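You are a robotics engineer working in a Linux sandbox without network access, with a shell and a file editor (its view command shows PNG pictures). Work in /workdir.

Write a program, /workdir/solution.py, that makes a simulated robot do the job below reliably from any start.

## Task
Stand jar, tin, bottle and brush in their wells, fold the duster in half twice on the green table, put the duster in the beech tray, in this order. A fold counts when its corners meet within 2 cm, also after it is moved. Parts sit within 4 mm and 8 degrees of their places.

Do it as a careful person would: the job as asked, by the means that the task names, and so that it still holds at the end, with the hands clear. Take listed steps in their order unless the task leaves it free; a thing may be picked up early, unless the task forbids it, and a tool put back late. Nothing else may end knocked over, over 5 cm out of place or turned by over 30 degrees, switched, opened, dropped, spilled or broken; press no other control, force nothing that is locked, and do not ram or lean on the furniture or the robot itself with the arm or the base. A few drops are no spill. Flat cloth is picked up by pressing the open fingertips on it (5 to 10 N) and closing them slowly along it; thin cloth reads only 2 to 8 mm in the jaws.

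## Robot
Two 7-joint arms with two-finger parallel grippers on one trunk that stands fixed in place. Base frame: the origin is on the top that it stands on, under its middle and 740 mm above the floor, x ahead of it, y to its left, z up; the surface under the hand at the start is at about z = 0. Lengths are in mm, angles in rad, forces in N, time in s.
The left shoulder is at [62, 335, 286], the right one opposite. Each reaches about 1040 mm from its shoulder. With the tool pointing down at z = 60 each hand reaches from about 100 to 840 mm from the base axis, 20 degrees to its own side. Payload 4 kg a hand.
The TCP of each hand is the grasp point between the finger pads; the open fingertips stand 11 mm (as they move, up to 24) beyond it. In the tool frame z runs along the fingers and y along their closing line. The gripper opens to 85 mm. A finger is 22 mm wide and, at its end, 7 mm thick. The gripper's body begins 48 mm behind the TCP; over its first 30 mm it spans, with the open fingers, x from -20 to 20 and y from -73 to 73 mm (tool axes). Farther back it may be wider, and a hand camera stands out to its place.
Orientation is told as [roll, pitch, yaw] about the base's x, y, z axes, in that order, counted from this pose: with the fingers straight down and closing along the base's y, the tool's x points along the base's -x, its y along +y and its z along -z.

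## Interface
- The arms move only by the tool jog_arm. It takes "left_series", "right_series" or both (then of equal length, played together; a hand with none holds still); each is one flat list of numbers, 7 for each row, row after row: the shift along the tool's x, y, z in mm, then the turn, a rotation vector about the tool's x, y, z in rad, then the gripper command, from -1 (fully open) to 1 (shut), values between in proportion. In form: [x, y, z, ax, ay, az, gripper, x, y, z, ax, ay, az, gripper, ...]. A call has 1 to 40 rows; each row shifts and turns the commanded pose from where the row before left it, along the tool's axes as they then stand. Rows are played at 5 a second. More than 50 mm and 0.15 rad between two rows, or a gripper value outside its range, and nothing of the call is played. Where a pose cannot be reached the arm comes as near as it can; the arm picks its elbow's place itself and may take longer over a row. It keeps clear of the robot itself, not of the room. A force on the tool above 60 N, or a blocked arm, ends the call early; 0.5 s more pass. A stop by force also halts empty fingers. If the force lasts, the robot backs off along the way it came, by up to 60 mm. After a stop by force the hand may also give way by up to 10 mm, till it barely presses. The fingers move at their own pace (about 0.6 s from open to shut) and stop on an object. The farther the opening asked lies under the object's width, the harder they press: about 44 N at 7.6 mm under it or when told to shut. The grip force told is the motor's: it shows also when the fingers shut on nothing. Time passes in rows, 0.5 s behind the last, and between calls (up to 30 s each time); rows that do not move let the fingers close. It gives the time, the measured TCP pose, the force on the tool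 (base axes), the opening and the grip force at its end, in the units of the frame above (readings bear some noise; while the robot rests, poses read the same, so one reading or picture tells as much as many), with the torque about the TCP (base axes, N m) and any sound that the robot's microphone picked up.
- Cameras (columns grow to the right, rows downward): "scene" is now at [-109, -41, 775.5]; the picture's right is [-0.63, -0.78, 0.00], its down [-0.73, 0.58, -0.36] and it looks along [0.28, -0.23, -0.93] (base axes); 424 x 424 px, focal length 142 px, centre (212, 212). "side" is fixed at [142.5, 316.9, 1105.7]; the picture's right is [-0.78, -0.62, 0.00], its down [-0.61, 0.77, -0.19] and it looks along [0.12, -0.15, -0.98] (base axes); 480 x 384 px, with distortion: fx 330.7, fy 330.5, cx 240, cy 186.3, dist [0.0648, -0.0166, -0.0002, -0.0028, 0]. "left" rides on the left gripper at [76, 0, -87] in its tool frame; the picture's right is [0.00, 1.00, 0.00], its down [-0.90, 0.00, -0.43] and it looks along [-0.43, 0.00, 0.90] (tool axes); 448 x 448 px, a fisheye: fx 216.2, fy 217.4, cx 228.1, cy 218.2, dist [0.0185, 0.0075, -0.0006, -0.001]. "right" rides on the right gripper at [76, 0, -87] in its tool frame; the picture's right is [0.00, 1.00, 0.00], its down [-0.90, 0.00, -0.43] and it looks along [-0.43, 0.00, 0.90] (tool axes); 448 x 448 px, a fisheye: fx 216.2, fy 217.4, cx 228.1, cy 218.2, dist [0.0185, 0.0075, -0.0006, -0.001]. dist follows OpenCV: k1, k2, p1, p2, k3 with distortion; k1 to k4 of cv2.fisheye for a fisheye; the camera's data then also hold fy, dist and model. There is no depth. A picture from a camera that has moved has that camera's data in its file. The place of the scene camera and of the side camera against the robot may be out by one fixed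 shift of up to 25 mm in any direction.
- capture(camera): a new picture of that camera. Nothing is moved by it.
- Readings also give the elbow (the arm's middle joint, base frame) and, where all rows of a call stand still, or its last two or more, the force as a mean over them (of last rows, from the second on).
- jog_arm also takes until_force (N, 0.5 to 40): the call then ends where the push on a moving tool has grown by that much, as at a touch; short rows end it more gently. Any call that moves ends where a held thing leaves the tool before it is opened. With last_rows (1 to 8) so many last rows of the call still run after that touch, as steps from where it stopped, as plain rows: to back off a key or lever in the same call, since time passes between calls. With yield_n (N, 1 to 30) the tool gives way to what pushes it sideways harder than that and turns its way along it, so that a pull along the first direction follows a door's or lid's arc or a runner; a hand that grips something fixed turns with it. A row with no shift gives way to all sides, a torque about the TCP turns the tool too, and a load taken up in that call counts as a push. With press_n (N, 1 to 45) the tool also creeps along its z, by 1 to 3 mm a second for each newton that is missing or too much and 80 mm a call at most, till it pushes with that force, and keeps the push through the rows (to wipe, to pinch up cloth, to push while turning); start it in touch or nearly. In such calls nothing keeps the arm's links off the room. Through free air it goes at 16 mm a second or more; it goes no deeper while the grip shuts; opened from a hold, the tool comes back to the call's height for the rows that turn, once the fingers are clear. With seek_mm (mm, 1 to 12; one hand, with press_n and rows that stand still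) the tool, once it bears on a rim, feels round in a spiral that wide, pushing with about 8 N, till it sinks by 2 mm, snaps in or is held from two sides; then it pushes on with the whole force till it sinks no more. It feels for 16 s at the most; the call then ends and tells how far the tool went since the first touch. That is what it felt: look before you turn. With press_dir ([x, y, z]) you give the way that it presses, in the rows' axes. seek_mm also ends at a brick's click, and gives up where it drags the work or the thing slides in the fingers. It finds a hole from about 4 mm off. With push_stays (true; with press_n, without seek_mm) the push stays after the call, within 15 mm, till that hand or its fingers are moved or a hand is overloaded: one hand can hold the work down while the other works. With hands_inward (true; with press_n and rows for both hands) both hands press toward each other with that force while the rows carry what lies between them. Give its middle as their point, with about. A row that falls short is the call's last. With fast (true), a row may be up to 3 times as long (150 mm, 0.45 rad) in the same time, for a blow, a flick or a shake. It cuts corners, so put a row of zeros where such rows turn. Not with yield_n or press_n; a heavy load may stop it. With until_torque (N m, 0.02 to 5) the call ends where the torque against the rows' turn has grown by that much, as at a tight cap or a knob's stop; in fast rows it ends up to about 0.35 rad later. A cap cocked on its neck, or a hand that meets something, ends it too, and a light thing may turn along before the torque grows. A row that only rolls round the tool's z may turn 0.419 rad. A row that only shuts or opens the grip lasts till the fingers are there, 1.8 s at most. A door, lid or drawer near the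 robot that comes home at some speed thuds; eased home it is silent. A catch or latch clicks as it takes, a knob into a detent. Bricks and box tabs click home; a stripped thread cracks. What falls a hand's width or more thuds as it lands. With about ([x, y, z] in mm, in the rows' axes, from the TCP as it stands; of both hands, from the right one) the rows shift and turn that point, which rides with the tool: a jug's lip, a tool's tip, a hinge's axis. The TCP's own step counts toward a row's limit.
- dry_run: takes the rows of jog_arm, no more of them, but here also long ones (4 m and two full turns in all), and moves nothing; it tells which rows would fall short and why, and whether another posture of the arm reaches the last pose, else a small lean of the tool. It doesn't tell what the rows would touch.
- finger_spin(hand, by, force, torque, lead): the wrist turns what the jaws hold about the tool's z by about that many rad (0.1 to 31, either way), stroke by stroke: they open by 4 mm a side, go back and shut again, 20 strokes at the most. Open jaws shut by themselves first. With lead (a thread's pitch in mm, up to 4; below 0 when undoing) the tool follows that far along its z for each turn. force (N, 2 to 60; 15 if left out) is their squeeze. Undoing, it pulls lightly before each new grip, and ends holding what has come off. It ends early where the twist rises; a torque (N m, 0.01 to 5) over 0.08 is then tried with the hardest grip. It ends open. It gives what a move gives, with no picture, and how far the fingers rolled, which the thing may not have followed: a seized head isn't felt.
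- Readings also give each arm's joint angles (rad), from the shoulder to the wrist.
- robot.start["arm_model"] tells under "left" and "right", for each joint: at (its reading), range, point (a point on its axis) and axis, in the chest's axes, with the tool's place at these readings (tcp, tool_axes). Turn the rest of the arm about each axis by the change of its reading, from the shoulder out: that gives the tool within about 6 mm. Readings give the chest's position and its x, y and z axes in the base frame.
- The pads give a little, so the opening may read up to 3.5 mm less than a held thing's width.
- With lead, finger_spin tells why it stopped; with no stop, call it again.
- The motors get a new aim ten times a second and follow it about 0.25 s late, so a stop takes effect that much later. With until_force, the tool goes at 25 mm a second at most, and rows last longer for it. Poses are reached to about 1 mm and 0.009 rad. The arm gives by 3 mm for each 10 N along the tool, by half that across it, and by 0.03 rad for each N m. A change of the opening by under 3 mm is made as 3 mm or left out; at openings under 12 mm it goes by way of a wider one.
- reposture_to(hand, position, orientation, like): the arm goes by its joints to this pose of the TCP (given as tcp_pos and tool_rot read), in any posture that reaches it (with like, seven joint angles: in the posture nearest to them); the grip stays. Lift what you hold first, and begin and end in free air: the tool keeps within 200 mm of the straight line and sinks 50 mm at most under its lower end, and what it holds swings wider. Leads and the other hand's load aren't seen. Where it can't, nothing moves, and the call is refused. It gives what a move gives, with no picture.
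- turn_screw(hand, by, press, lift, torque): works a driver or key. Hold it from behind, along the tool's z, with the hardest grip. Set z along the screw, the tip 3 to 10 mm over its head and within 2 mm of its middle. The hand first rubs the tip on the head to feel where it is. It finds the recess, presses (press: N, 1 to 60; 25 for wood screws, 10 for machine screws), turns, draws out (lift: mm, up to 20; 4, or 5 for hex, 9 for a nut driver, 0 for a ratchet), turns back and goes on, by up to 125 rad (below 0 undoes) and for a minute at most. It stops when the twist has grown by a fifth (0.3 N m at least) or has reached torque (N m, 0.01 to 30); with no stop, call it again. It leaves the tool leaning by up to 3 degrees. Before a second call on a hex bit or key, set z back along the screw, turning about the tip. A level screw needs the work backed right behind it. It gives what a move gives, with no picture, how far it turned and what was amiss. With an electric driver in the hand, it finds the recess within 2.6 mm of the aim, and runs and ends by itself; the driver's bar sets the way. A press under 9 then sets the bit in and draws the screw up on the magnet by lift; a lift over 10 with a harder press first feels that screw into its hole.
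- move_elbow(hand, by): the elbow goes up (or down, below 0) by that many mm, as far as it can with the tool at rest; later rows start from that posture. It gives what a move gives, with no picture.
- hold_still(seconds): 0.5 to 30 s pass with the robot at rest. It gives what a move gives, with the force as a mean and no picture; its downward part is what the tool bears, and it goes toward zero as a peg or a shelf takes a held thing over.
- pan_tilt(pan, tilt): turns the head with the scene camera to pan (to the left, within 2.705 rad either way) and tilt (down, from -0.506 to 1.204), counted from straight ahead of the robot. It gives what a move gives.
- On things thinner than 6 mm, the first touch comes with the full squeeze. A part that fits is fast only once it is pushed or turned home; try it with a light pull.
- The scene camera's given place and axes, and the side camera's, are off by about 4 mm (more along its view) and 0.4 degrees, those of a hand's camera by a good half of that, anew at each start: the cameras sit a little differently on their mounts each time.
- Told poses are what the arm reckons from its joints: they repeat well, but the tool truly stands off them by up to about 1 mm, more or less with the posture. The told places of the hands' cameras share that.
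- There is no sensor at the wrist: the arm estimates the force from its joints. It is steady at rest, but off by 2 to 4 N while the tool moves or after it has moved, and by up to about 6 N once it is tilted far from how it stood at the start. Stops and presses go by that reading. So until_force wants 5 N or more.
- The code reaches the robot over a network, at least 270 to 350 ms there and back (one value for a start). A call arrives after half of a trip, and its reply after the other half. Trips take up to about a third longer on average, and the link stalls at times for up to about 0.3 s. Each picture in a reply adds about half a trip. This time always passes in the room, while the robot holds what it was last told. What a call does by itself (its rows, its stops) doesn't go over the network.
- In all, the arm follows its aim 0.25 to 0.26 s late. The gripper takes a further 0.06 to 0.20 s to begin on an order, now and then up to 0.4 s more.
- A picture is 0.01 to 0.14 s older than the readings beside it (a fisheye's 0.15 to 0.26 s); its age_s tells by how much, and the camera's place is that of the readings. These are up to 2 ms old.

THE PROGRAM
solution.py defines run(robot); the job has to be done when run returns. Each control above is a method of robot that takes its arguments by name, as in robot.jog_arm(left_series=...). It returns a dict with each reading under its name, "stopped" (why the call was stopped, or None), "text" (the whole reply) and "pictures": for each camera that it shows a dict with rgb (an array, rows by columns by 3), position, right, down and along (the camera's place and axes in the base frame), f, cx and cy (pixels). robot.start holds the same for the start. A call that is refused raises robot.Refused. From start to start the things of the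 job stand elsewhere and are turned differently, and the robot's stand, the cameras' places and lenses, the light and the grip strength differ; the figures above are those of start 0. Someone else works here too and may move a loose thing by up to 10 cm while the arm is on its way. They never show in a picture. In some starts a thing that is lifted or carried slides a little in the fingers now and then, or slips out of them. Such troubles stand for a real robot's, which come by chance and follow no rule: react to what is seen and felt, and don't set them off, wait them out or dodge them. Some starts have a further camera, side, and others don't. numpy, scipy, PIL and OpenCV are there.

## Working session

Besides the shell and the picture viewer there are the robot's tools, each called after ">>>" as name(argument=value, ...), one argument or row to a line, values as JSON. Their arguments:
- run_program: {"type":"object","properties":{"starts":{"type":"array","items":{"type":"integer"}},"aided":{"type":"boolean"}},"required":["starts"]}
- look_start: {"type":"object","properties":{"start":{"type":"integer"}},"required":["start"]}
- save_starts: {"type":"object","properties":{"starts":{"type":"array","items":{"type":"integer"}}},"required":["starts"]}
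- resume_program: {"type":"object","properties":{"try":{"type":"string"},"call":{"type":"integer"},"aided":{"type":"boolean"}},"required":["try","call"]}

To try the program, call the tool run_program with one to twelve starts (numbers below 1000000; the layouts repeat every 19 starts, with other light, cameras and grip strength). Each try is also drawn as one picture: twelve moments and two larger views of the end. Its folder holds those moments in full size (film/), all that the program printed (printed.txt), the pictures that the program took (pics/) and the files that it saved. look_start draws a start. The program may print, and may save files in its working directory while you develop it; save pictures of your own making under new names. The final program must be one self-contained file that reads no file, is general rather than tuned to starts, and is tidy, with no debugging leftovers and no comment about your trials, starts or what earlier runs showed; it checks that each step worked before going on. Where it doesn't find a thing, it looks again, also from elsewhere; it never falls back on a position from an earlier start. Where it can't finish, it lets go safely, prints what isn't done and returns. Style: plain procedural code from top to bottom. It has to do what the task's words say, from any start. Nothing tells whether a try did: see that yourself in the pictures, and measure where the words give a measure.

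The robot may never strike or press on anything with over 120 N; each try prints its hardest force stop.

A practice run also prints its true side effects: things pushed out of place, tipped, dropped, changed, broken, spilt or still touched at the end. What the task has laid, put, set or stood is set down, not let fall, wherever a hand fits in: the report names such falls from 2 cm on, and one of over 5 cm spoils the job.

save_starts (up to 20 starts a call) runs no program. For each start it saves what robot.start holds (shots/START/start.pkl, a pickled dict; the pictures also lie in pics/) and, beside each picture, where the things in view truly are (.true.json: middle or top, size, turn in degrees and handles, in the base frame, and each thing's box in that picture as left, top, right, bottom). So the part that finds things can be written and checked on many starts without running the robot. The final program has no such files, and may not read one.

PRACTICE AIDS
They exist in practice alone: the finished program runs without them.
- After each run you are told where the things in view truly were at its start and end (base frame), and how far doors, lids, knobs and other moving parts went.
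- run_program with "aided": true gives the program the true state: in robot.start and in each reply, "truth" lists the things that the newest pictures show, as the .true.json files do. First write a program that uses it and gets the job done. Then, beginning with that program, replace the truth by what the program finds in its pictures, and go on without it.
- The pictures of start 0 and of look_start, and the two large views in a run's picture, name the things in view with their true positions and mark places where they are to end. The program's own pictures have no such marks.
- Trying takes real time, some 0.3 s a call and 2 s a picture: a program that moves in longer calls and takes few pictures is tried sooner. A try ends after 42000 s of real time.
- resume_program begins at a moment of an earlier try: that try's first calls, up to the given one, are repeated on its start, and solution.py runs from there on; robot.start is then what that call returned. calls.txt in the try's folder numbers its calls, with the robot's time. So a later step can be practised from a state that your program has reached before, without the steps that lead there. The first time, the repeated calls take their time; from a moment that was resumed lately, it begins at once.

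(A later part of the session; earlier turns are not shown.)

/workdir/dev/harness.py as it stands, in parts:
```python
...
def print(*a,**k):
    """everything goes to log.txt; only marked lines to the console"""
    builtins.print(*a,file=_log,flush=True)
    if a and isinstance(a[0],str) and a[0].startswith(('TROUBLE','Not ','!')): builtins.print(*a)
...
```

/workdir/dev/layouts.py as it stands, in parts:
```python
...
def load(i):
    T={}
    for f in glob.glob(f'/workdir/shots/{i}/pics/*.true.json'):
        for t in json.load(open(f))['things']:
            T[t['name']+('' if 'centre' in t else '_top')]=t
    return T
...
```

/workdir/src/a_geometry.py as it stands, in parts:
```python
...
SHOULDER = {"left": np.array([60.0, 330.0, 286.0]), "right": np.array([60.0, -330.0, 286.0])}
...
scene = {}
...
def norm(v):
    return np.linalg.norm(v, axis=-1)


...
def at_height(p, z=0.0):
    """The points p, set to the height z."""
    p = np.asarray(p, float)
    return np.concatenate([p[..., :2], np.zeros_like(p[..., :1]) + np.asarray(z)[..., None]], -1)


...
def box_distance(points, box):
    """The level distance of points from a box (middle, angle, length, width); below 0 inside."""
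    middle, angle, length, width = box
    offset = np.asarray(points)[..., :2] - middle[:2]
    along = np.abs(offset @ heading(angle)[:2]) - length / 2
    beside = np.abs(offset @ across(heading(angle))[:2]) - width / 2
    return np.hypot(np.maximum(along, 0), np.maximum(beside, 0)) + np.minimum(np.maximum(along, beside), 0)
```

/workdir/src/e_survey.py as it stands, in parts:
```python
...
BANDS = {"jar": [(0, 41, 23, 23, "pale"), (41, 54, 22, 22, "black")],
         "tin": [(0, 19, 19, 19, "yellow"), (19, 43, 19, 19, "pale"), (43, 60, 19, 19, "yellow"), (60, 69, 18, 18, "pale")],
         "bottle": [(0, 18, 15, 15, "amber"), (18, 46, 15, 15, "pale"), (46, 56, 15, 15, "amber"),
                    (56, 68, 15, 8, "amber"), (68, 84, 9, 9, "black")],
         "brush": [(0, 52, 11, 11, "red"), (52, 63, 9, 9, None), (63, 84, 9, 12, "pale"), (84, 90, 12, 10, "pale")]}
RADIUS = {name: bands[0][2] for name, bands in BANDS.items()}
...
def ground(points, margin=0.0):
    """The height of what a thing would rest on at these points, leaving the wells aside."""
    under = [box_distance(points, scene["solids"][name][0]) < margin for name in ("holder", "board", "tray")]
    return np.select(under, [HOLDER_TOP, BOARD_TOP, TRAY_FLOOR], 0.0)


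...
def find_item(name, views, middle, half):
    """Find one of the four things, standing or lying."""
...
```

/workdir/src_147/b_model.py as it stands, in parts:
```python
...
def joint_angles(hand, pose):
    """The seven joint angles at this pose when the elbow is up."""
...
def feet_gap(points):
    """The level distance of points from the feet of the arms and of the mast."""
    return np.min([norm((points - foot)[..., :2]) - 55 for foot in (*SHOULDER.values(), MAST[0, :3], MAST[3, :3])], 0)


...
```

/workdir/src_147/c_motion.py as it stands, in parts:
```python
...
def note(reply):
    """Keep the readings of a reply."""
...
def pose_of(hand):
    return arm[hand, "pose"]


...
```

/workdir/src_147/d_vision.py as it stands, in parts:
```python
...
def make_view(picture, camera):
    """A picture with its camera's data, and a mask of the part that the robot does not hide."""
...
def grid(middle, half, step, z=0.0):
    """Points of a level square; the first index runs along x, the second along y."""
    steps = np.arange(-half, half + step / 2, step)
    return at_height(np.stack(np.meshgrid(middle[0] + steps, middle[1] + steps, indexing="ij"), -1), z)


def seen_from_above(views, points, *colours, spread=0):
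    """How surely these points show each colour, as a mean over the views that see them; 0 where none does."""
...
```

```bash
cd /workdir; grep -h -B2 -A2 "joint 1 at its end" runs/147_start102/log.txt runs/147_start110/log.txt runs/147_start99/log.txt runs/148_start106/log.txt runs/141_start100/log.txt | sed 's/out of reach, approached as far as the arm can//; s/(1 is at the shoulder)//' | cut -c1-170; cat > /tmp/j2.py <<'E'
import glob,pickle,numpy as np,sys
src=''.join(open(f).read() for f in sorted(glob.glob('src/[a-j]_*.py')))
exec(src)
for k in list(range(53,62)):
    P=pickle.load(open(f'runs/148_start118/v{k:03d}.pkl','rb')); r=P['readings']; note(r)
    print(k,P['camera'],r['left_joint angles'],joint_angles('left',pose_of('left')).round(2),r['left_tcp_pos'])
print(SHOULDER,P['scene']['table'])
S=pickle.load(open(glob.glob('shots/*/start.pkl')[0],'rb'))
print([j['range'] for j in S['arm_model']['left']['joints']] if 'joints' in S['arm_model']['left'] else S['arm_model']['left'].keys())
E
python3 /tmp/j2.py; grep -c "^carry" runs/14[178]_*/log.txt | grep -v ':0'; grep -c "^sort " runs/14[178]_*/log.txt | grep -v ':0' | wc -l
```

```text
pressed {'left': np.float64(6.440713772019766)} [2.0]
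lifted [4.0]
   [157] jog_arm t=508.6 ['left hand : row 1 (row 1: joint 1 at its end ; short by 6.0 mm and 0.017 rad)']
sort left [-2.953, -0.62, -1.616, 1.915, -1.372, 0.834, 0.801]
sorted left [-0.756, 0.206, 0.003, 1.941, 0.002, 0.246, -0.379]
--
   [412] move_elbow t=1416.5 ['stops so far: 1']
   [413] jog_arm t=1418.0 ['stops so far: 1']
   [414] jog_arm t=1419.2 ['right hand : row 1 (row 1: joint 1 at its end ; short by 11.0 mm and 0.0 rad)', 'stops so far: 1']
   [415] jog_arm t=1421.2 ['right hand : row 1 (row 1: joint 1 at its end ; short by 9.0 mm and 0.0 rad)', 'stops so far: 1']
   [416] jog_arm t=1423.5 ['stops so far: 1']
   [417] jog_arm t=1425.0 ['right hand : row 1 (row 1: joint 1 at its end ; short by 34.0 mm and 0.0 rad)', 'stops so far: 1']
Looking again: the right hand cannot reach the duster there.
   [418] jog_arm t=1426.8 ['stops so far: 1']
--
pressed {'left': -1.0, 'right': -1.0} [7.6, 7.1]
lifted [2.6, 1.9]
   [407] jog_arm t=1288.5 ['left hand : row 14 (row 14: joint 1 at its end ; short by 11.0 mm and 0.0 rad)']
carry None [186. 139.  95.  60.  52.]
   [408] jog_arm t=1289.7 ['left hand : row 1 (row 1: joint 1 at its end ; short by 13.0 mm and 0.0 rad)']
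carry None [48.]
   [409] jog_arm t=1291.5 ['left hand : row 1 (row 1: joint 1 at its end ; short by 21.0 mm and 0.0 rad)']
carry None [46.]
   [410] jog_arm t=1292.5 ['left hand : row 1 (row 1: joint 1 at its end ; short by 14.0 mm and 0.035 rad)']
carry None [ 54.  86. 163. 252. 322. 358.]
sight v082 t=1315 area 0.54 whole True [(1.01, [296.0, 22.0]), (0.99, [317.0, 2.0]), (0.98, [503.0, 190.0]), (0.97, [482.0, 210.0])]
--
pressed {'left': -1.0, 'right': -1.0} [9.9, 7.4]
lifted [2.1, 2.4]
   [310] jog_arm t=942.5 ['left hand : row 7 (row 7: joint 1 at its end ; short by 12.0 mm and 0.07 rad)']
   [311] jog_arm t=944.3 ['left hand : row 5 (row 5: joint 1 at its end ; short by 38.0 mm and 0.105 rad)']
sort left [-3.061, -0.48, -1.499, 1.906, -0.63, 1.068, 1.086]
sorted left [-1.091, 0.204, -0.003, 1.943, -0.005, 0.244, 0.414]
--
tray 1.67 [398. 796.   0.] 1.7
stow 0.04 left [ 0. -0.  0.] [-0.03  1.    0.  ]
   [343] jog_arm t=1217.7 ['left hand : row 20 (row 20: joint 1 at its end ; short by 20.0 mm and 0.052 rad)']
   [344] jog_arm t=1219.0 ['left hand : row 2 (row 2: joint 1 at its end ; short by 30.0 mm and 0.0 rad)']
sort left [3.065, -1.101, 1.639, 1.37, 0.983, 1.573, -0.22]
sorted left [0.614, 0.204, -0.005, 1.946, 0.009, 0.241, 0.443]
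--
   [353] move_elbow t=1140.5 ['right hand : row 1']
   [354] move_elbow t=1141.6 ['right hand : row 1']
   [357] jog_arm t=1151.6 ['right hand : row 1 (row 1: joint 1 at its end ; short by 10.0 mm and 0.0 rad)']
   [358] jog_arm t=1154.4 ['right hand : row 1 (row 1: joint 1 at its end ; short by 30.0 mm and 0.0 rad)']
   [360] jog_arm t=1157.7 ['right hand : row 1 (row 1: joint 1 at its end ; short by 28.0 mm and 0.017 rad)']
Looking again: the right hand cannot reach the duster there.
sight v062 t=1175 area 0.26 whole True [(1.02, [205.0, -221.0]), (0.96, [290.0, -433.0])]
53 left [1.002, 0.822, 0.007, 1.103, -0.005, 1.213, -0.384] [ 1.    0.82  0.    1.1   0.    1.21 -0.39] [386.6, -178.8, 153.9]
54 left [0.099, -0.293, 0.326, 2.061, 0.021, 1.408, 0.105] [-0.36 -0.26 -0.    2.05 -0.06  1.41  0.27] [233.9, 375.1, 315.5]
55 left [-0.756, 0.616, 0.771, 2.33, -0.593, 0.833, 1.306] [-1.31  0.52  0.    2.31 -0.13  0.67  0.71] [134.7, 515.3, 63.6]
56 right [-0.379, -0.117, 1.121, 1.831, 0.11, 1.36, -0.122] [-1.6  -0.02 -0.    1.81  0.    1.35  0.  ] [52.0, 628.7, 330.7]
57 right [-0.379, -0.117, 1.121, 1.831, 0.11, 1.36, -0.122] [-1.6  -0.02 -0.    1.81  0.    1.35  0.  ] [52.0, 628.7, 330.7]
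58 left [0.003, 0.634, 0.543, 2.033, -0.482, 0.707, 0.485] [-0.38  0.59  0.    2.02 -0.01  0.63  0.01] [399.1, 462.5, 57.2]
59 left [0.351, -0.26, 0.506, 2.014, 0.079, 1.436, -0.077] [-0.32 -0.2  -0.    2.   -0.03  1.43  0.13] [246.7, 382.0, 319.4]
60 right [-0.206, -0.161, 1.25, 1.831, 0.154, 1.365, -0.178] [-1.6  -0.01 -0.    1.8  -0.    1.35  0.  ] [51.2, 630.0, 329.0]
61 left [0.878, 0.023, -0.012, 1.548, -0.002, 1.419, 0.012] [ 0.89  0.02  0.    1.55 -0.    1.42  0.01] [291.9, 41.2, 399.8]
{'left': array([ 60., 330., 286.]), 'right': array([  60., -330.,  286.])} (array([ 70., 160.,   0.]), 1.5707963267948966, 1400.0, 800.0)
dict_keys(['at', 'range', 'point', 'axis', 'slides', 'tcp', 'tool_axes'])
runs/141_start102/log.txt:6
runs/141_start109/log.txt:13
runs/141_start112/log.txt:1
runs/141_start99/log.txt:1
runs/147_start102/log.txt:6
runs/147_start109/log.txt:17
runs/147_start110/log.txt:4
runs/147_start116/log.txt:3
runs/148_start100/log.txt:3
runs/148_start113/log.txt:1
runs/148_start118/log.txt:12
runs/148_start96/log.txt:3
16
```

```bash
cd /workdir; cat > dev/sv.py <<'E'
"""replay the item search of all recorded surveys after the first (and some first ones)"""
import glob,pickle,numpy as np,sys,time
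src=''.join(open(f).read() for f in sorted(glob.glob('/workdir/src/[a-j]_*.py')))
exec(src)
def load(run,k0,n=6):
    Ps=[pickle.load(open(f'/workdir/runs/{run}/v{k:03d}.pkl','rb')) for k in range(k0,k0+n+1)]
    scene.clear(); scene.update(Ps[-1]['scene'])
    views=[]
    for P in Ps[:-1]:
        note(P['readings']); views.append(make_view(P['picture'],P['camera']))
    T={}
    for P in Ps[:-1]:
        X=P['truth']; X=X['things'] if isinstance(X,dict) else X
        for t in X:
            for n in BANDS:
                if n in t['name'] and 'centre' in t: T[n]=np.array(t['centre'])
    return views,T
if __name__=='__main__':
    ims=[]
    for k0 in (11,26,60):
        views,T=load('148_start111',k0)
        ims.append(np.hstack([v['rgb'].clip(0,255).astype(np.uint8)[40:340,74:374,::-1] for v in views]))
        for name in BANDS:
            for n in BANDS: scene.pop(n,None)
            t=time.time(); s=find_item(name,views,scene['table'][0],750); a=scene['solids'][name][0][0].round(),scene[name][1].round(1)
            try: s2=find_item(name,views,T[name],12)
            except Trouble: s2=0
            print(k0,name,round(s,2),a,'true',T[name],round(s2,2),scene[name][1].round(1),round(time.time()-t,1))
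    cv2.imwrite('out/sv.png',np.vstack(ims))
E
python3 dev/sv.py
```

```text
11 jar 0.45 (array([ 306., -158.,   31.]), array([1., 0., 0.])) true [414.  70.  23.] 0.68 [0.5 0.9 0. ] 1.9
11 tin 0.87 (array([ 218., -206.,   19.]), array([-0.8, -0.6,  0. ])) true [ 223. -206.   19.] 0.89 [-0.8 -0.6  0. ] 2.6
11 bottle 0.66 (array([ 318., -134.,   50.]), array([0., 0., 1.])) true [ 319. -135.   50.] 0.66 [0. 0. 1.] 3.1
11 brush 0.73 (array([342., -58.,  53.]), array([0., 0., 1.])) true [342. -56.  53.] 0.75 [0. 0. 1.] 2.1
26 jar 0.41 (array([ 302., -154.,   31.]), array([ 0.9, -0.3,  0. ])) true [481. 200.  23.] 0.66 [0.3 0.9 0. ] 1.7
26 tin 0.88 (array([ 222., -206.,   19.]), array([-0.8, -0.6,  0. ])) true [ 223. -206.   19.] 0.86 [-0.8 -0.6  0. ] 2.6
26 bottle 0.67 (array([ 318., -134.,   50.]), array([0., 0., 1.])) true [ 319. -135.   50.] 0.67 [0. 0. 1.] 3.2
26 brush 0.72 (array([342., -54.,  53.]), array([0., 0., 1.])) true [342. -56.  53.] 0.74 [0. 0. 1.] 2.2
60 jar 0.42 (array([-218.,  314.,   23.]), array([ 0.9, -0.5,  0. ])) true [481. 200.  23.] 0.6 [0.5 0.9 0. ] 1.7
60 tin 0.89 (array([ 222., -206.,   19.]), array([-0.8, -0.6,  0. ])) true [ 223. -206.   19.] 0.86 [-0.8 -0.6  0. ] 2.4
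60 bottle 0.65 (array([ 298., -150.,   50.]), array([0., 0., 1.])) true [ 298. -149.   50.] 0.66 [0. 0. 1.] 2.9
60 brush 0.73 (array([342., -54.,  53.]), array([0., 0., 1.])) true [342. -56.  53.] 0.74 [0. 0. 1.] 2.1
```

```bash
cd /workdir; cat src/i_stow.py; grep -n "stops so far\|force" runs/148_start96/log.txt | head -4 | cut -c1-250; grep -n -A28 "^stow" runs/148_start96/log.txt | grep -v "stops so far: 1'\]$" | cut -c1-200 | head -50; tail -22 runs/148_start103/log.txt | cut -c1-200; cat dev/m2.py | head -30
```

```text
# ---------------------------------------------------------------- carrying the folded duster

# The folded duster is carried by the middle of its last fold, from which its layers hang as they did in the folding.
# One fingertip stands this far inside the fold. The other starts this far outside it, and scoops the fold up.
SCOOP_INSET, SCOOP_OUTSET = 30.0, 10.0
# How deep the outer one presses, and how much higher the inner one stands.
SCOOP_DEPTH, SCOOP_STEP = 3.0, 6.0
CARRYING_HEIGHT = 265.0
# The way of the fingertips up from the scoop, as distances along the duster and heights.
PEELING = np.array([(-8.0, 60), (-35, 105), (-80, 140), (-110, 165), (-110, CARRYING_HEIGHT)])
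# Their way into the tray, as distances from its middle and heights, and how far the wrist leans ahead on it.
STOWING = np.array([(-190.0, CARRYING_HEIGHT), (-190, 152), (-100, 135), (-50, 110), (0, 75), (35, 45), (60, 14)])
STOWING_LEAD = 0.15
# Their way along a stripe when they sweep a ruck out of the upper layers, as distances from the cross and heights.
SWEEPING = np.array([(-116.0, 70), (-116, 8), (-60, 8), (0, 8), (6, 7)])


def over_tray(sight):
    return box_distance(sight["box"][0], scene["solids"]["tray"][0]) < 0


def inside_tray(sight):
    """Whether all of the duster lies within the tray's rim, as the same view shows it."""
    return over_tray(sight) and fit_tray(sight["view"]) and box_distance(sight["outline"], scene["solids"]["tray"][0]).max() < 0


def fit_tray(view):
    """Fit the tray's rim to a view. Tells whether it is about where it was thought to be."""
    middle, angle = scene["solids"]["tray"][0][:2]
    edges = np.concatenate([box_edges((middle, angle, *np.subtract(TRAY_SIZE, walls)), TRAY_TOP) for walls in (0, 10)])
    contrast, shift, swing = snap(view, edges, middle, 14.0, 0.06)
    print("tray", round(contrast, 2), (middle + shift).round(), round(math.degrees(angle + swing), 1))  # DEBUG
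    if contrast > 1.15:
        scene["solids"]["tray"] = (middle + shift, angle + swing, *TRAY_SIZE), TRAY_TOP
    return contrast > 1.15


def look_at_tray():
    """Look straight down on the tray and note exactly where it is."""
    for distance in (320, 380, 270):
        middle = scene["solids"]["tray"][0][0]
        view = look_at(middle + UP * TRAY_TOP, distance)
        if fit_tray(view):
            return
        find_tray([view], middle, 300)
        if fit_tray(view):
            return
    raise Trouble("the tray cannot be made out")


def scoops(hand, folds, outwards):
    """The two ways for a hand to scoop up folds that face `outwards`: (costs, the hand's spin, its poses)."""
    options = []
    for spin in (-np.pi / 2, np.pi / 2):
        poses = pinching(hand, folds + outwards * (SCOOP_OUTSET - SCOOP_INSET) / 2, angle_of(outwards) + spin)
        options.append((solo_cost(hand, poses) + footing_cost(poses) + 4 * norm(lean_of(poses[1])) ** 2, spin, poses))
    return options


def plan_laying(hand, spin, sway):
    """The best way to draw the duster over the tray's rim and lay it down, with the hand so spun and leaning along the fold."""
    tray, angle = scene["solids"]["tray"][0][:2]
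    ways = heading(angle + np.arange(4) * np.pi / 2)[:, None]
    outside = tray - ways * np.repeat([145, 190, 235], 3)[:, None] + across(ways) * np.tile([-80, 0, 80], 3)[:, None]
    tips, leans = at_height(tray + ways * STOWING[:, :1], STOWING[:, 1]), ways * STOWING_LEAD + across(ways) * sway
    paths = holding(hand, tips, angle_of(ways) + spin, leans)
    costs = (lying_cost(outside, False) + 2 * norm(lean_of(paths[1][:, -1]) - leans[:, 0]) ** 2
             + np.max(pose_cost(hand, paths) + 0.03 * wrap(facing_of(paths[1]) - angle_of(tips - SHOULDER[hand])) ** 2
                      + tight(things_gap(in_base(paths, hand_hull(30)), ("duster", "board", "tray")), 8, 30), -1))
    best = np.argmin(costs)
    return dict(cost=costs[best], way=ways[best, 0], path=(paths[0][best], paths[1][best]))


def stowing_costs(folds, outwards):
    """How hard it is to take the folded duster to the tray, if its last fold lies like this."""
    return np.min([costs + plan_laying(hand, spin, 0.0)["cost"] for hand in HANDS for costs, spin, _ in scoops(hand, folds, outwards)], 0)


def plan_stowing(fold, outward):
    """Plan to scoop up the fold and lay the duster in the tray, with the same face up."""
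    best = {"cost": np.inf}
    for hand in HANDS:
        for cost, spin, take in scoops(hand, fold, outward):
            plan = plan_laying(hand, spin, lean_of(take[1]) @ across(outward))
            plan.update(cost=plan["cost"] + cost, hand=hand, take=take, outward=outward)
            best = min(best, plan, key=lambda option: option["cost"])
    return best


def scoop(plan, width):
    """Pick up the fold. The wrist leans outward, so that the inner fingertip stands on the layers and the outer one beside them."""
    hand, take, outward = plan["hand"], plan["take"], plan["outward"]

    def pose(opening, height):
        tilt = min(math.asin(SCOOP_STEP / (opening + 7)), 0.2)
        axes = tool_axes(facing_of(take[1]), lean_of(take[1]) + outward * tilt)
        rise = height + (opening / 2 + 7) * math.sin(tilt) + 11 * abs(axes[2, 0])
        return tip_pose(tips_of(take) + outward * (opening - width) / 2 + UP * rise, axes, opening)

    go(hand, pose(width, 90), opening=width)
    if not (move(hand, pose(width, 35)) and move(hand, pose(width, 10), until_force=10)
            and jog({hand: [pose(width, -SCOOP_DEPTH)] * 3}, pressing=True)):
        arm[hand, "missed"].append(take)
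        raise Trouble(f"the {hand} hand cannot reach the duster there")
    print("pressed", arm["readings"][hand + "_contact_force"], (pose_of(hand)[0] - pose(width, 0)[0]).round(1))  # DEBUG
    openings = [*np.arange(width, 0, -5), 0.0, 0.0, 0.0]
    jog({hand: [pose(opening, -SCOOP_DEPTH) for opening in openings]}, {hand: openings}, pressing=True)
    jog({hand: [pose(0.0, height) for height in (3, 8, 25)]})
    arm["lifted"] = [opening_of(hand)]  # DEBUG
    print("scooped", opening_of(hand))  # DEBUG
    check_layers(hand, 2.6, 15.0)


def stow(sight, more):
    """Take the folded duster by its last fold, scooping up this much more of it than usual, and lay it in the tray."""
    look_at_tray()
    middle, angle = sight["box"][:2]
    outward = max(heading(angle + np.arange(4) * np.pi / 2), key=lambda way: way @ scene["last fold"])
    plan = plan_stowing(middle + outward * (extent(sight, middle, outward) - more / 2), outward)
    if plan["cost"] > 12:
        raise Trouble("the folded duster cannot be carried from where it lies")
    hand, take, path = plan["hand"], plan["take"], plan["path"]
    print("stow", round(plan["cost"], 2), hand, lean_of(take[1]).round(2), plan["way"].round(2))  # DEBUG
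    arm["plan"] = plan  # DEBUG
    scoop(plan, SCOOP_INSET + SCOOP_OUTSET + more)
    tips = at_height(tips_of(pose_of(hand)) + outward * PEELING[:, :1], PEELING[:, 1])
    carry({hand: holding(hand, tips, facing_of(take[1]), lean_of(take[1]))}, 20.0)
    travel(hand, (path[0][0], path[1][0]), lowest=min(path[0][0, 2], pose_of(hand)[0][2]), step=30.0)
    carry({hand: path}, 20.0)
    scene["last fold"] = plan["way"]
    expect_duster(tips_of(pose_of(hand)) - plan["way"] * STOWING[-1, 0])
    let_go([hand], 30.0, plan["way"] * STOWING_LEAD)
64:taut 271 stopped in row 2 (left hand): the force on the tool changed by as much as was asked; the commanded pose now lies on the row's line, as far along as the tool got [([2.9, -4.4, 0.8], 2.0), ([-3.5, 2.3, 0.0], 2.5)]
147:   [302] jog_arm t=938.1 ['stops so far: 1, the hardest at 79 N', 'stopped in row 3 (left hand): the force on the tool passed its limit at 79 N (the readings are from after the stop) (hand on the other arm); the commanded pose is now the measured
149:   [303] jog_arm t=941.9 ['stops so far: 1, the hardest at 79 N']
151:   [304] jog_arm t=942.9 ['stops so far: 1, the hardest at 79 N']
111:stow 0.05 left [0. 0. 0.] [-0.15  0.99  0.  ]
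112-pressed [2.4, 0.7, 11.6] [-0.1 -0.9  0.3]
113-scooped 2.8
114-sight v053 t=719 area 0.27 whole True [(1.0, [432.0, 245.0])]
115-   true [[398.0, 220.0, 5.0], [417.0, 208.0, 5.0], [414.0, 205.0, 6.0], [419.0, 217.0, 11.0]] 0.27 gaps [22, 22, 4, 22, 11, 14]
116-judge [0 0] [14.2 13.2] 12.8 -1.8
117-stroke left 0.61 [426. 246.  11.] [ 0. -0.  0.]
118-sight v056 t=741 area 0.19 whole True []
119-   true [[375.0, 230.0, 5.0], [383.0, 221.0, 5.0], [378.0, 217.0, 6.0], [375.0, 230.0, 9.0]] 0.19 gaps [12, 13, 6, 4, 13, 14]
120-sight v057 t=744 area 0.19 whole True [(0.87, [387.0, 255.0])]
121-   true [[375.0, 230.0, 5.0], [383.0, 221.0, 5.0], [378.0, 217.0, 6.0], [375.0, 230.0, 9.0]] 0.19 gaps [12, 13, 6, 4, 13, 14]
122-hang left -0.25 [419. 252.   4.] -> [[120.0, 36.0, 448.0], [550.0, -40.0, 11.0]]
123-pressed {'left': np.float64(4.240713772019767)} [5.0]
124-lifted [3.1]
125-sight v058 t=783 area 0.44 whole True [(1.02, [319.0, 69.0]), (0.55, [556.0, -20.0])]
126-   true [[314.0, 92.0, 5.0], [296.0, 95.0, 9.0], [518.0, 55.0, 5.0], [538.0, 36.0, 35.0]] 0.42 gaps [19, 207, 226, 233, 250, 41]
127-edge 156 1.06 0.67
128-edge 140 1.22 0.74
129-edge 140 1.36 0.73
130-pair 1.73 156 [[505.0, 31.0, 0.0], [350.0, 50.0, 0.0]] -> [[184.0, 117.0, 11.0], [156.0, -37.0, 11.0]] [-0.98  0.17  0.  ]
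131-pressed {'left': -1.0, 'right': -1.0} [8.6, 8.7]
132-lifted [0.0, 1.7]
133-again left 1
134-pressed {'left': -2.0} [8.5]
135-   [281] jog_arm t=837.4 ['stopped in row 3 (left hand): the held thing left the tool; the commanded pose is now the measured one']
136-lifted [0.0]
137-again left 2
138-pressed {'left': -3.0} [9.4]
139-lifted [7.3]
pair 1.0 274 [[186.0, -91.0, 0.0], [455.0, -142.0, 0.0]] -> [[185.0, -32.0, 11.0], [395.0, -208.0, 11.0]] [-0.64 -0.77  0.  ]
pressed {'left': -1.0, 'right': -1.0} [9.6, 6.3]
lifted [2.3, 2.3]
sight v048 t=894 area 0.51 whole True [(1.02, [465.0, -114.0]), (1.02, [261.0, 58.0])]
   true [[255.0, 87.0, 9.0], [486.0, -111.0, 13.0], [499.0, -119.0, 1.0], [253.0, 82.0, 1.0]] 0.51 gaps [304, 319, 19, 10, 303, 318]
half [135.2 131.6 134.5] [25.4 28.7 25.6] [[156.0, 158.6999969482422], [153.8000030517578, 156.60000610351562]] [[1.6, -0.6], [-2.2, -1.1]]
second plan 1.09
pair 1.09 128 [[372.0, -22.0, 0.0], [289.0, -119.0, 0.0]] -> [[454.0, -20.0, 11.0], [326.0, -20.0, 11.0]] [0. 1. 0.]
pressed {'left': -2.0, 'right': -2.0} [8.8, 12.2]
lifted [3.5, 3.2]
sight v050 t=969 area 0.27 whole True [(1.02, [438.0, -137.0])]
   true [[462.0, -155.0, 1.0], [454.0, -153.0, 16.0], [457.0, -168.0, 4.0], [452.0, -166.0, 3.0]] 0.25 gaps [17, 14, 19, 15, 18, 5]
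judge [4. 4.] [6.9 1.9] 7.3 -0.8
tray 1.62 [361. 789.   0.] 83.1
stow 0.05 left [ 0. -0.  0.] [0.12 0.99 0.  ]
pressed [-1.1, 2.4, 9.3] [-0.1 -0.2  0.4]
scooped 3.5
sight v054 t=1028 area 0.26 whole True [(1.02, [408.0, 731.0])]
   true [[434.0, 709.0, 5.0], [422.0, 714.0, 21.0], [427.0, 702.0, 9.0], [422.0, 704.0, 8.0]] 0.26 gaps [21, 11, 18, 13, 16, 5]
judge [1. 2.] [4.6 5.3] 9.2 0.2
tray 1.58 [361. 789.   0.] 83.1
! I206 s1(-21z1>-21z1) b1(-21z1>-21z1,0.0) C[2z1,5z-15] T[-47z12,-41z3] b1(-20z12>-1z8,2.0) R[16z10,14z2] b1(-4z10>-10z11,0.0) F834 h19 q19/13 t21/11 DONE1036
import sys,pickle,glob
exec(''.join(open(f).read() for f in sorted(glob.glob('/workdir/src/[a-y]_*.py'))))
top=[];low=[]
for a in sys.argv[1:]:
    run,k=a.split(':')
    for kk,ims in((int(k),top),(int(k)+2,low)):
        d=pickle.load(open(f'/workdir/runs/{run}/v{kk:03d}.pkl','rb'))
        scene.clear(); scene.update(d['scene']); note(d['readings']); view=make_view(d['picture'],d['camera'])
        T=d['truth']; T=T['things'] if isinstance(T,dict) else T; C=np.array([t for t in T if 'duster' in t['name'] and 'centre' in t][0]['own_corners'])
        mid=at_height(scene['solids']['tray'][0][0],10); w=scene['last fold']; s=across(w)*np.sign(across(w)@(C.mean(0)-mid))
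        g=mid+s*np.arange(-105,105,.56)[None,:,None]-w*np.arange(-105,105,.56)[:,None,None]
        im=np.clip(sample(view['rgb'],project(view,g)),0,255).astype(np.uint8)[...,::-1].copy()
        cv2.putText(im,a,(2,12),0,.45,(0,255,255)); ims.append(im)
R=lambda L,k:np.hstack(L[k:k+4])
cv2.imwrite('/workdir/out/m1.png',np.vstack([R(top,0),R(low,0),R(top,4)]))
```

```bash
cd /workdir; sed -n '/^def is_quarter/,$p' src/g_duster_sight.py; python3 dev/d2.py 148 | cut -c1-230
```

```text
def is_quarter(sight):
    """Whether the duster has the outline that it should have after two folds."""
    return 0.19 < sight["area"] < 0.35 and 135 < min(sight["box"][2:]) and max(sight["box"][2:]) < 200


def open_corner(sight):
    """The top layer's cross after two folds, and the directions of its two long arms. None if that corner is turned over."""
    for _, cross, arms in sight["crosses"]:
        if norm(cross + 54 * arms.sum(0) - sight["box"][0]) < 28:
            asides = np.nan_to_num([stripe_at(sight, cross + 90 * way, side) for way, side in (arms, arms[::-1])])
            return cross, unit(90 * arms + asides[:, None] * arms[::-1])
    return None


def cloth_round(view, middle):
    """The points round this one, and level with it, at which a view shows the duster."""
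    points = grid(middle, 70, 1.0, middle[2])
    blue = ndimage.binary_opening(cv2.GaussianBlur(sample(view["blue"], project(view, points)), (0, 0), 1) > 0.5)
    labels = ndimage.label(blue)[0]
    return points[blue & (np.bincount(labels.ravel())[labels] > 40)]


def judge_corner(sight):
    """Look closely at the open corner of the twice folded duster: the estimated gap between its four tips, and the top one's rise.

    A lower layer that is too long shows beyond the top one. One that is too short is hidden, but then the top layer is
    too long from its cross to the fold. A tip that stands up seems to reach farther when it is seen at a slant.
    """
    if not is_quarter(sight):
        return dict(gap=np.inf, rise=0.0)
    corner = open_corner(sight)
    if corner is None:
        return dict(gap=UNSURE_GAP, rise=0.0)
    cross, arms = corner
    scene["solids"]["duster"] = sight["box"], 15.0
    outward, level = -unit(arms.sum(0)), ground(cross) + 6.0
    short = [max(2 * extent(sight, cross, way, 20.0) - CROSSES_APART, 0) for way in arms]
    found = look_at_cross(cross, outward, level)
    if found is None:
        return dict(gap=UNSURE_GAP, rise=0.0)
    cross = at_height(found[1], level)
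    cloth = cloth_round(found[0]["view"], cross) - cross
    reaches = cloth @ -arms.T
    long = reaches[reaches.min(1) > -12].max(0, initial=0) - HEM
    diagonal = (cloth @ outward).max(initial=0)
    blunt = max(long.sum() + 2 * HEM - math.sqrt(2) * diagonal, 0)
    view = look_at(cross + outward * HEM, 160, slant=0.75, side=angle_of(-outward))
    ray = cross + outward * diagonal - view["position"]
    rise = (((cloth_round(view, cross) - cross) @ outward).max(initial=0) - diagonal) / max(ray @ outward / -ray[2], 0.4)
    arm["judge"] = dict(short=short, long=long, diagonal=diagonal, blunt=blunt, rise=rise, cross=cross, arms=arms)  # DEBUG
    print("judge", np.round(short), long.round(1), round(blunt, 1), round(rise, 1))  # DEBUG
    gap = math.hypot(*(np.maximum(long, 0) + short), blunt / 2, 0.85 * max(rise + 5, 0))
    hem = np.argmin(np.abs(arms @ scene["last fold"]))
    return dict(gap=gap, rise=rise, ruck=long[hem], hem=-arms[hem], cross=cross, tip=cross + outward * TIP_REACH, outward=outward)
148_start100 half v 45 8 0(-4,-155,z1) 1(5,160,z1) 2(-6,155,z1) 3(5,-160,z6) drag 150.0 cost 1.0 doubt 2.8 1
148_start101 half v 66 25 0(8,-168,z4) 1(-20,-147,z1) 2(10,168,z3) 3(2,147,z1) drag 150.0 cost 1.5 doubt 4.3 1
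148_start103 half v 48 8 0(-2,-156,z9) 1(1,148,z13) 2(-1,163,z1) 3(3,-155,z1) drag 150.0 cost 1.0 doubt 1.8 1
148_start103    Q v 52 1(-2,-8,z16) 2(13,-5,z4) 3(11,-10,z3) 0(0,0,z1) gap 19 / 13 short [4. 4.] long [7. 2.] blunt 7 rise -1 [3.5, 3.2] [165. 163.]
148_start103    T v 56 1(-4,-13,z21) 2(8,-6,z9) 3(6,-11,z8) 0(0,0,z5) gap 21 / 11 short [1. 2.] long [5. 5.] blunt 9 rise 0 [3.5] [163. 166.]
148_start104 half v 44 6 0(-6,-155,z8) 1(0,153,z4) 2(3,157,z1) 3(2,-155,z1) drag 150.0 cost 1.2 doubt 5.3 -1
148_start104 half v 64 7 0(-3,-156,z6) 1(-3,155,z3) 2(0,158,z1) 3(6,-157,z1) drag 150.0 cost 0.7 doubt 2.3 1
148_start106 half v 61 8 0(-1,-160,z4) 1(3,-156,z3) 2(-0,159,z4) 3(-2,156,z5) drag 150.0 cost 1.1 doubt 3.2 1
148_start106    Q v 65 3(7,-8,z9) 2(12,-6,z8) 1(13,-10,z1) 0(0,0,z1) gap 17 / 17 short [0. 5.] long [7. 8.] blunt 10 rise 2 [5.1, 3.9] [169. 167.]
148_start106    T v 69 3(4,-7,z13) 2(8,-5,z12) 1(10,-10,z5) 0(0,0,z5) gap 14 / 11 short [1. 0.] long [7. 5.] blunt 7 rise 1 [3.3] [159. 164.]
148_start107 half v 42 50 0(-26,-158,z3) 1(11,-157,z4) 2(15,157,z3) 3(1,158,z1) drag 150.0 cost 1.2 doubt 3.9 1
148_start107 half v 51 22 0(10,-166,z2) 1(-4,150,z3) 2(1,165,z1) 3(-7,-148,z1) drag 150.0 cost 1.2 doubt 2.7 1
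148_start107 half v 63 6 0(1,157,z1) 1(14,155,z1) 2(-7,-160,z1) 3(-9,-152,z2) drag 150.0 cost 1.8 doubt 6.7 -1
148_start112 half v 45 11 0(-2,161,z2) 1(-4,-153,z3) 2(2,-162,z1) 3(5,155,z1) drag 150.0 cost 0.8 doubt 3.1 1
148_start112    Q v 49 1(-14,21,z6) 2(4,7,z3) 0(-12,12,z2) 3(0,0,z2) gap 25 / 21 short [0. 8.] long [17.  1.] blunt 18 rise -0 [3.2, 3.2] [172. 163.]
148_start112    T v 53 1(-5,6,z11) 2(1,9,z8) 0(-8,12,z7) 3(0,0,z6) gap 14 / 11 short [4. 0.] long [6. 4.] blunt 5 rise -2 [3.2] [164. 161.]
148_start119 half v 52 27 0(9,-166,z2) 1(-18,-148,z1) 2(11,166,z4) 3(-2,149,z2) drag 150.0 cost 1.2 doubt 4.9 1
/148_start96 half v 47 5 0(-2,156,z2) 1(3,158,z1) 2(-1,-156,z1) 3(0,-156,z3) drag 150.0 cost 1.2 doubt 2.5 1
/148_start96    Q v 51 3(40,-25,z6) 2(45,-26,z2) 1(41,-29,z1) 0(0,0,z1) gap 52 / 23 short [6. 0.] long [ 6. 16.] blunt 20 rise -2 [3.6, 3.9] [180. 166.]
/148_start96    T v 55 3(6,-20,z11) 2(17,-13,z6) 1(15,-17,z5) 0(0,0,z5) gap 22 / 21 short [0 0] long [13. 14.] blunt 13 rise -2 [2.8] [163. 168.]
/148_start96    T v 56 3(0,0,z9) 2(13,-1,z6) 1(10,-7,z5) 0(0,0,z5) gap 14 / 99  [2.8] [145. 182.]
```

```bash
cd /workdir; sed -n '140,153p' runs/148_start96/log.txt | cut -c1-330; cat > /tmp/v.py <<'E'
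import pickle,numpy as np,cv2
ims=[]
for r,k in (('148_start96',53),('148_start96',56),('148_start103',55),('148_start103',56)):
    d=pickle.load(open(f'/workdir/runs/{r}/v{k:03d}.pkl','rb')); ims.append(cv2.resize(np.asarray(d['picture']['rgb'])[10:250,108:348,2::-1],(400,400)))
cv2.imwrite('/workdir/out/v.png',np.hstack(ims))
E
python3 /tmp/v.py
```

```text
sight v060 t=880 area 0.32 whole True []
   true [[265.0, 77.0, 1.0], [207.0, -39.0, 1.0], [141.0, 210.0, 1.0], [189.0, 233.0, 1.0]] 0.34 gaps [130, 182, 258, 174, 273, 53]
edge 152 1.48 4.24
edge 140 1.74 5.5
edge 140 1.96 4.51
pair 5.73 152 [[180.0, 160.0, 0.0], [160.0, 8.0, 0.0]] -> [[183.0, 115.0, 11.0], [157.0, -35.0, 11.0]] [-0.98  0.17  0.  ]
pressed {'left': -1.0, 'right': -1.0} [8.3, 7.8]
   [302] jog_arm t=938.1 ['stops so far: 1, the hardest at 79 N', 'stopped in row 3 (left hand): the force on the tool passed its limit at 79 N (the readings are from after the stop) (hand on the other arm); the commanded pose is now the measured one']
lifted [5.9, 2.5]
   [303] jog_arm t=941.9 ['stops so far: 1, the hardest at 79 N']
carry None [23.]
   [304] jog_arm t=942.9 ['stops so far: 1, the hardest at 79 N']
   [305] jog_arm t=947.1 ['stops so far: 1, the hardest at 79 N']
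   [306] jog_arm t=953.6 ['stops so far: 1, the hardest at 79 N']
```

View /workdir/out/v.png

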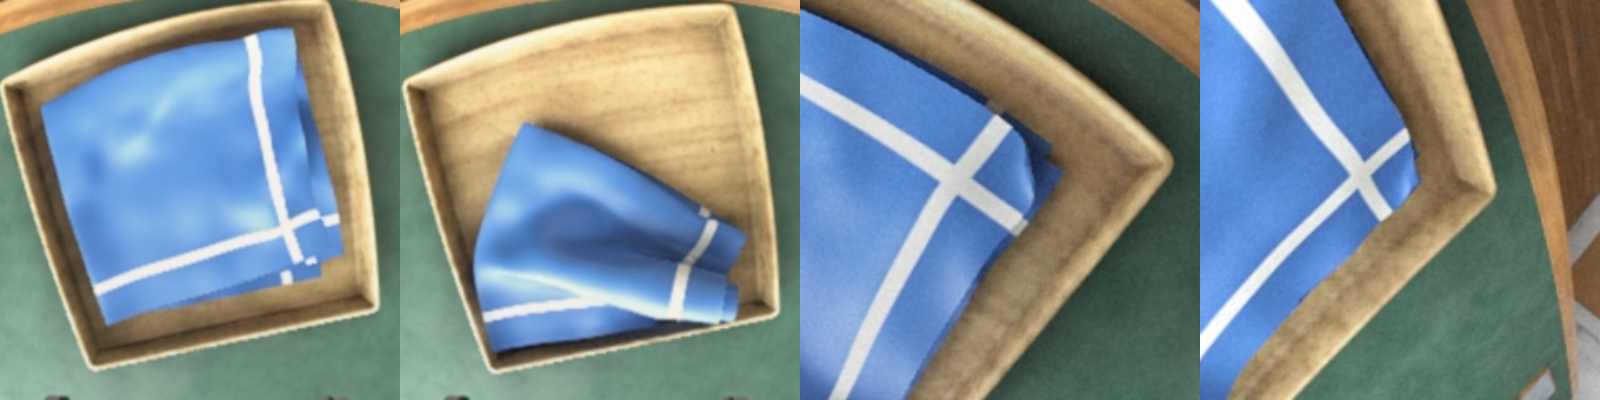

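```bash
cd /workdir; grep -n "^def " src/g_duster_sight.py | head -20; sed -n '/^def look_at_duster/,/^def /p' src/g_duster_sight.py; grep -h "hand on\|on the other arm" runs/1[234]*/log.txt | grep -o "at [0-9]* N (the readings are from after the stop) ([^)]*)" | sort | uniq -c
```

```text
15:def slid(image, offset):
21:def read_at(sight, image, points):
26:def stripes_of(rgb, blue):
39:def follow_stripe(sight, ridges, point, angle):
57:def straight_part(trace):
68:def traces_of(sight):
88:def crosses_of(sight):
112:def read_duster(view, middle, z=3.0):
133:def look_at_duster(distance, thickness):
152:def extent(sight, start, way, breadth=30.0):
158:def stripe_at(sight, point, way, reach=20.0):
168:def tip_reach(sight, start, outward):
174:def corners_of(sight):
196:def look_at_cross(cross, outward, level):
208:def look_at_tip(sight, corner):
220:def is_flat(sight):
225:def middle_lines(sight, crosses):
253:def half_of(sight):
278:def is_quarter(sight):
283:def open_corner(sight):
def look_at_duster(distance, thickness):
    """Look straight down on all of the duster."""
    sight = None
    for attempt in range(4):
        middle = scene["solids"]["duster"][0][0]
        view = look_at(middle, distance + 40 * attempt)
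        sight = read_duster(view, middle, thickness + ground(middle))
        if sight is None:
            find_duster(sweep_table(), scene["table"][0], 750)
            continue
        scene["solids"]["duster"] = sight["box"], 60.0
        if sight["whole"] and norm(sight["box"][0] - middle) < distance / 4:
            break
    if sight is None:
        raise Trouble("the duster cannot be made out")
    report(sight)  # DEBUG
    return sight


def extent(sight, start, way, breadth=30.0):
      1 at 79 N (the readings are from after the stop) (hand on the other arm)
```

```bash
cd /workdir; cat > /tmp/s2.py <<'E'
exec(open('/workdir/dev/sv.py').read().split("if __name__")[0])
for k0 in (11,26,60):
    views,T=load('148_start111',k0)
    for name in ('jar','tin'):
        points = grid(scene['table'][0], 750, 4).reshape(-1, 3)
        points = points[(box_distance(points, scene["table"]) < 10) & (feet_gap(points) > 15)]
        middles=at_height(points,ground(points,6.0)+RADIUS[name])
        d=norm((middles-T[name])[:,:2])<5
        cols={band[4] for band in BANDS[name] if band[4]}
        out=[]
        for sp in (7,12,16):
            L=np.prod(seen_from_above(views, middles, *cols, spread=sp), 0)
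            own=np.sum(seen_from_above(views,middles,*cols),0)
            out.append((sp,int((L>L[d].max()).sum()),round(float(L[d].max()),2),int((L*own>(L*own)[d].max()).sum())))
        print(k0,name,len(points),out)
E
python3 /tmp/s2.py
```

```text
11 jar 68936 [(7, 9572, 0.27, 3495), (12, 9579, 0.58, 2509), (16, 217, 0.98, 598)]
11 tin 68936 [(7, 38, 0.99, 6), (12, 27, 0.99, 7), (16, 71, 0.99, 9)]
26 jar 68936 [(7, 5570, 0.51, 2046), (12, 203, 0.97, 463), (16, 784, 0.97, 558)]
26 tin 68936 [(7, 28, 0.99, 8), (12, 20, 0.99, 8), (16, 53, 0.99, 9)]
60 jar 68936 [(7, 5333, 0.5, 1978), (12, 76, 0.97, 421), (16, 468, 0.97, 532)]
60 tin 68936 [(7, 15, 0.99, 16), (12, 57, 0.99, 18), (16, 105, 0.99, 19)]
```

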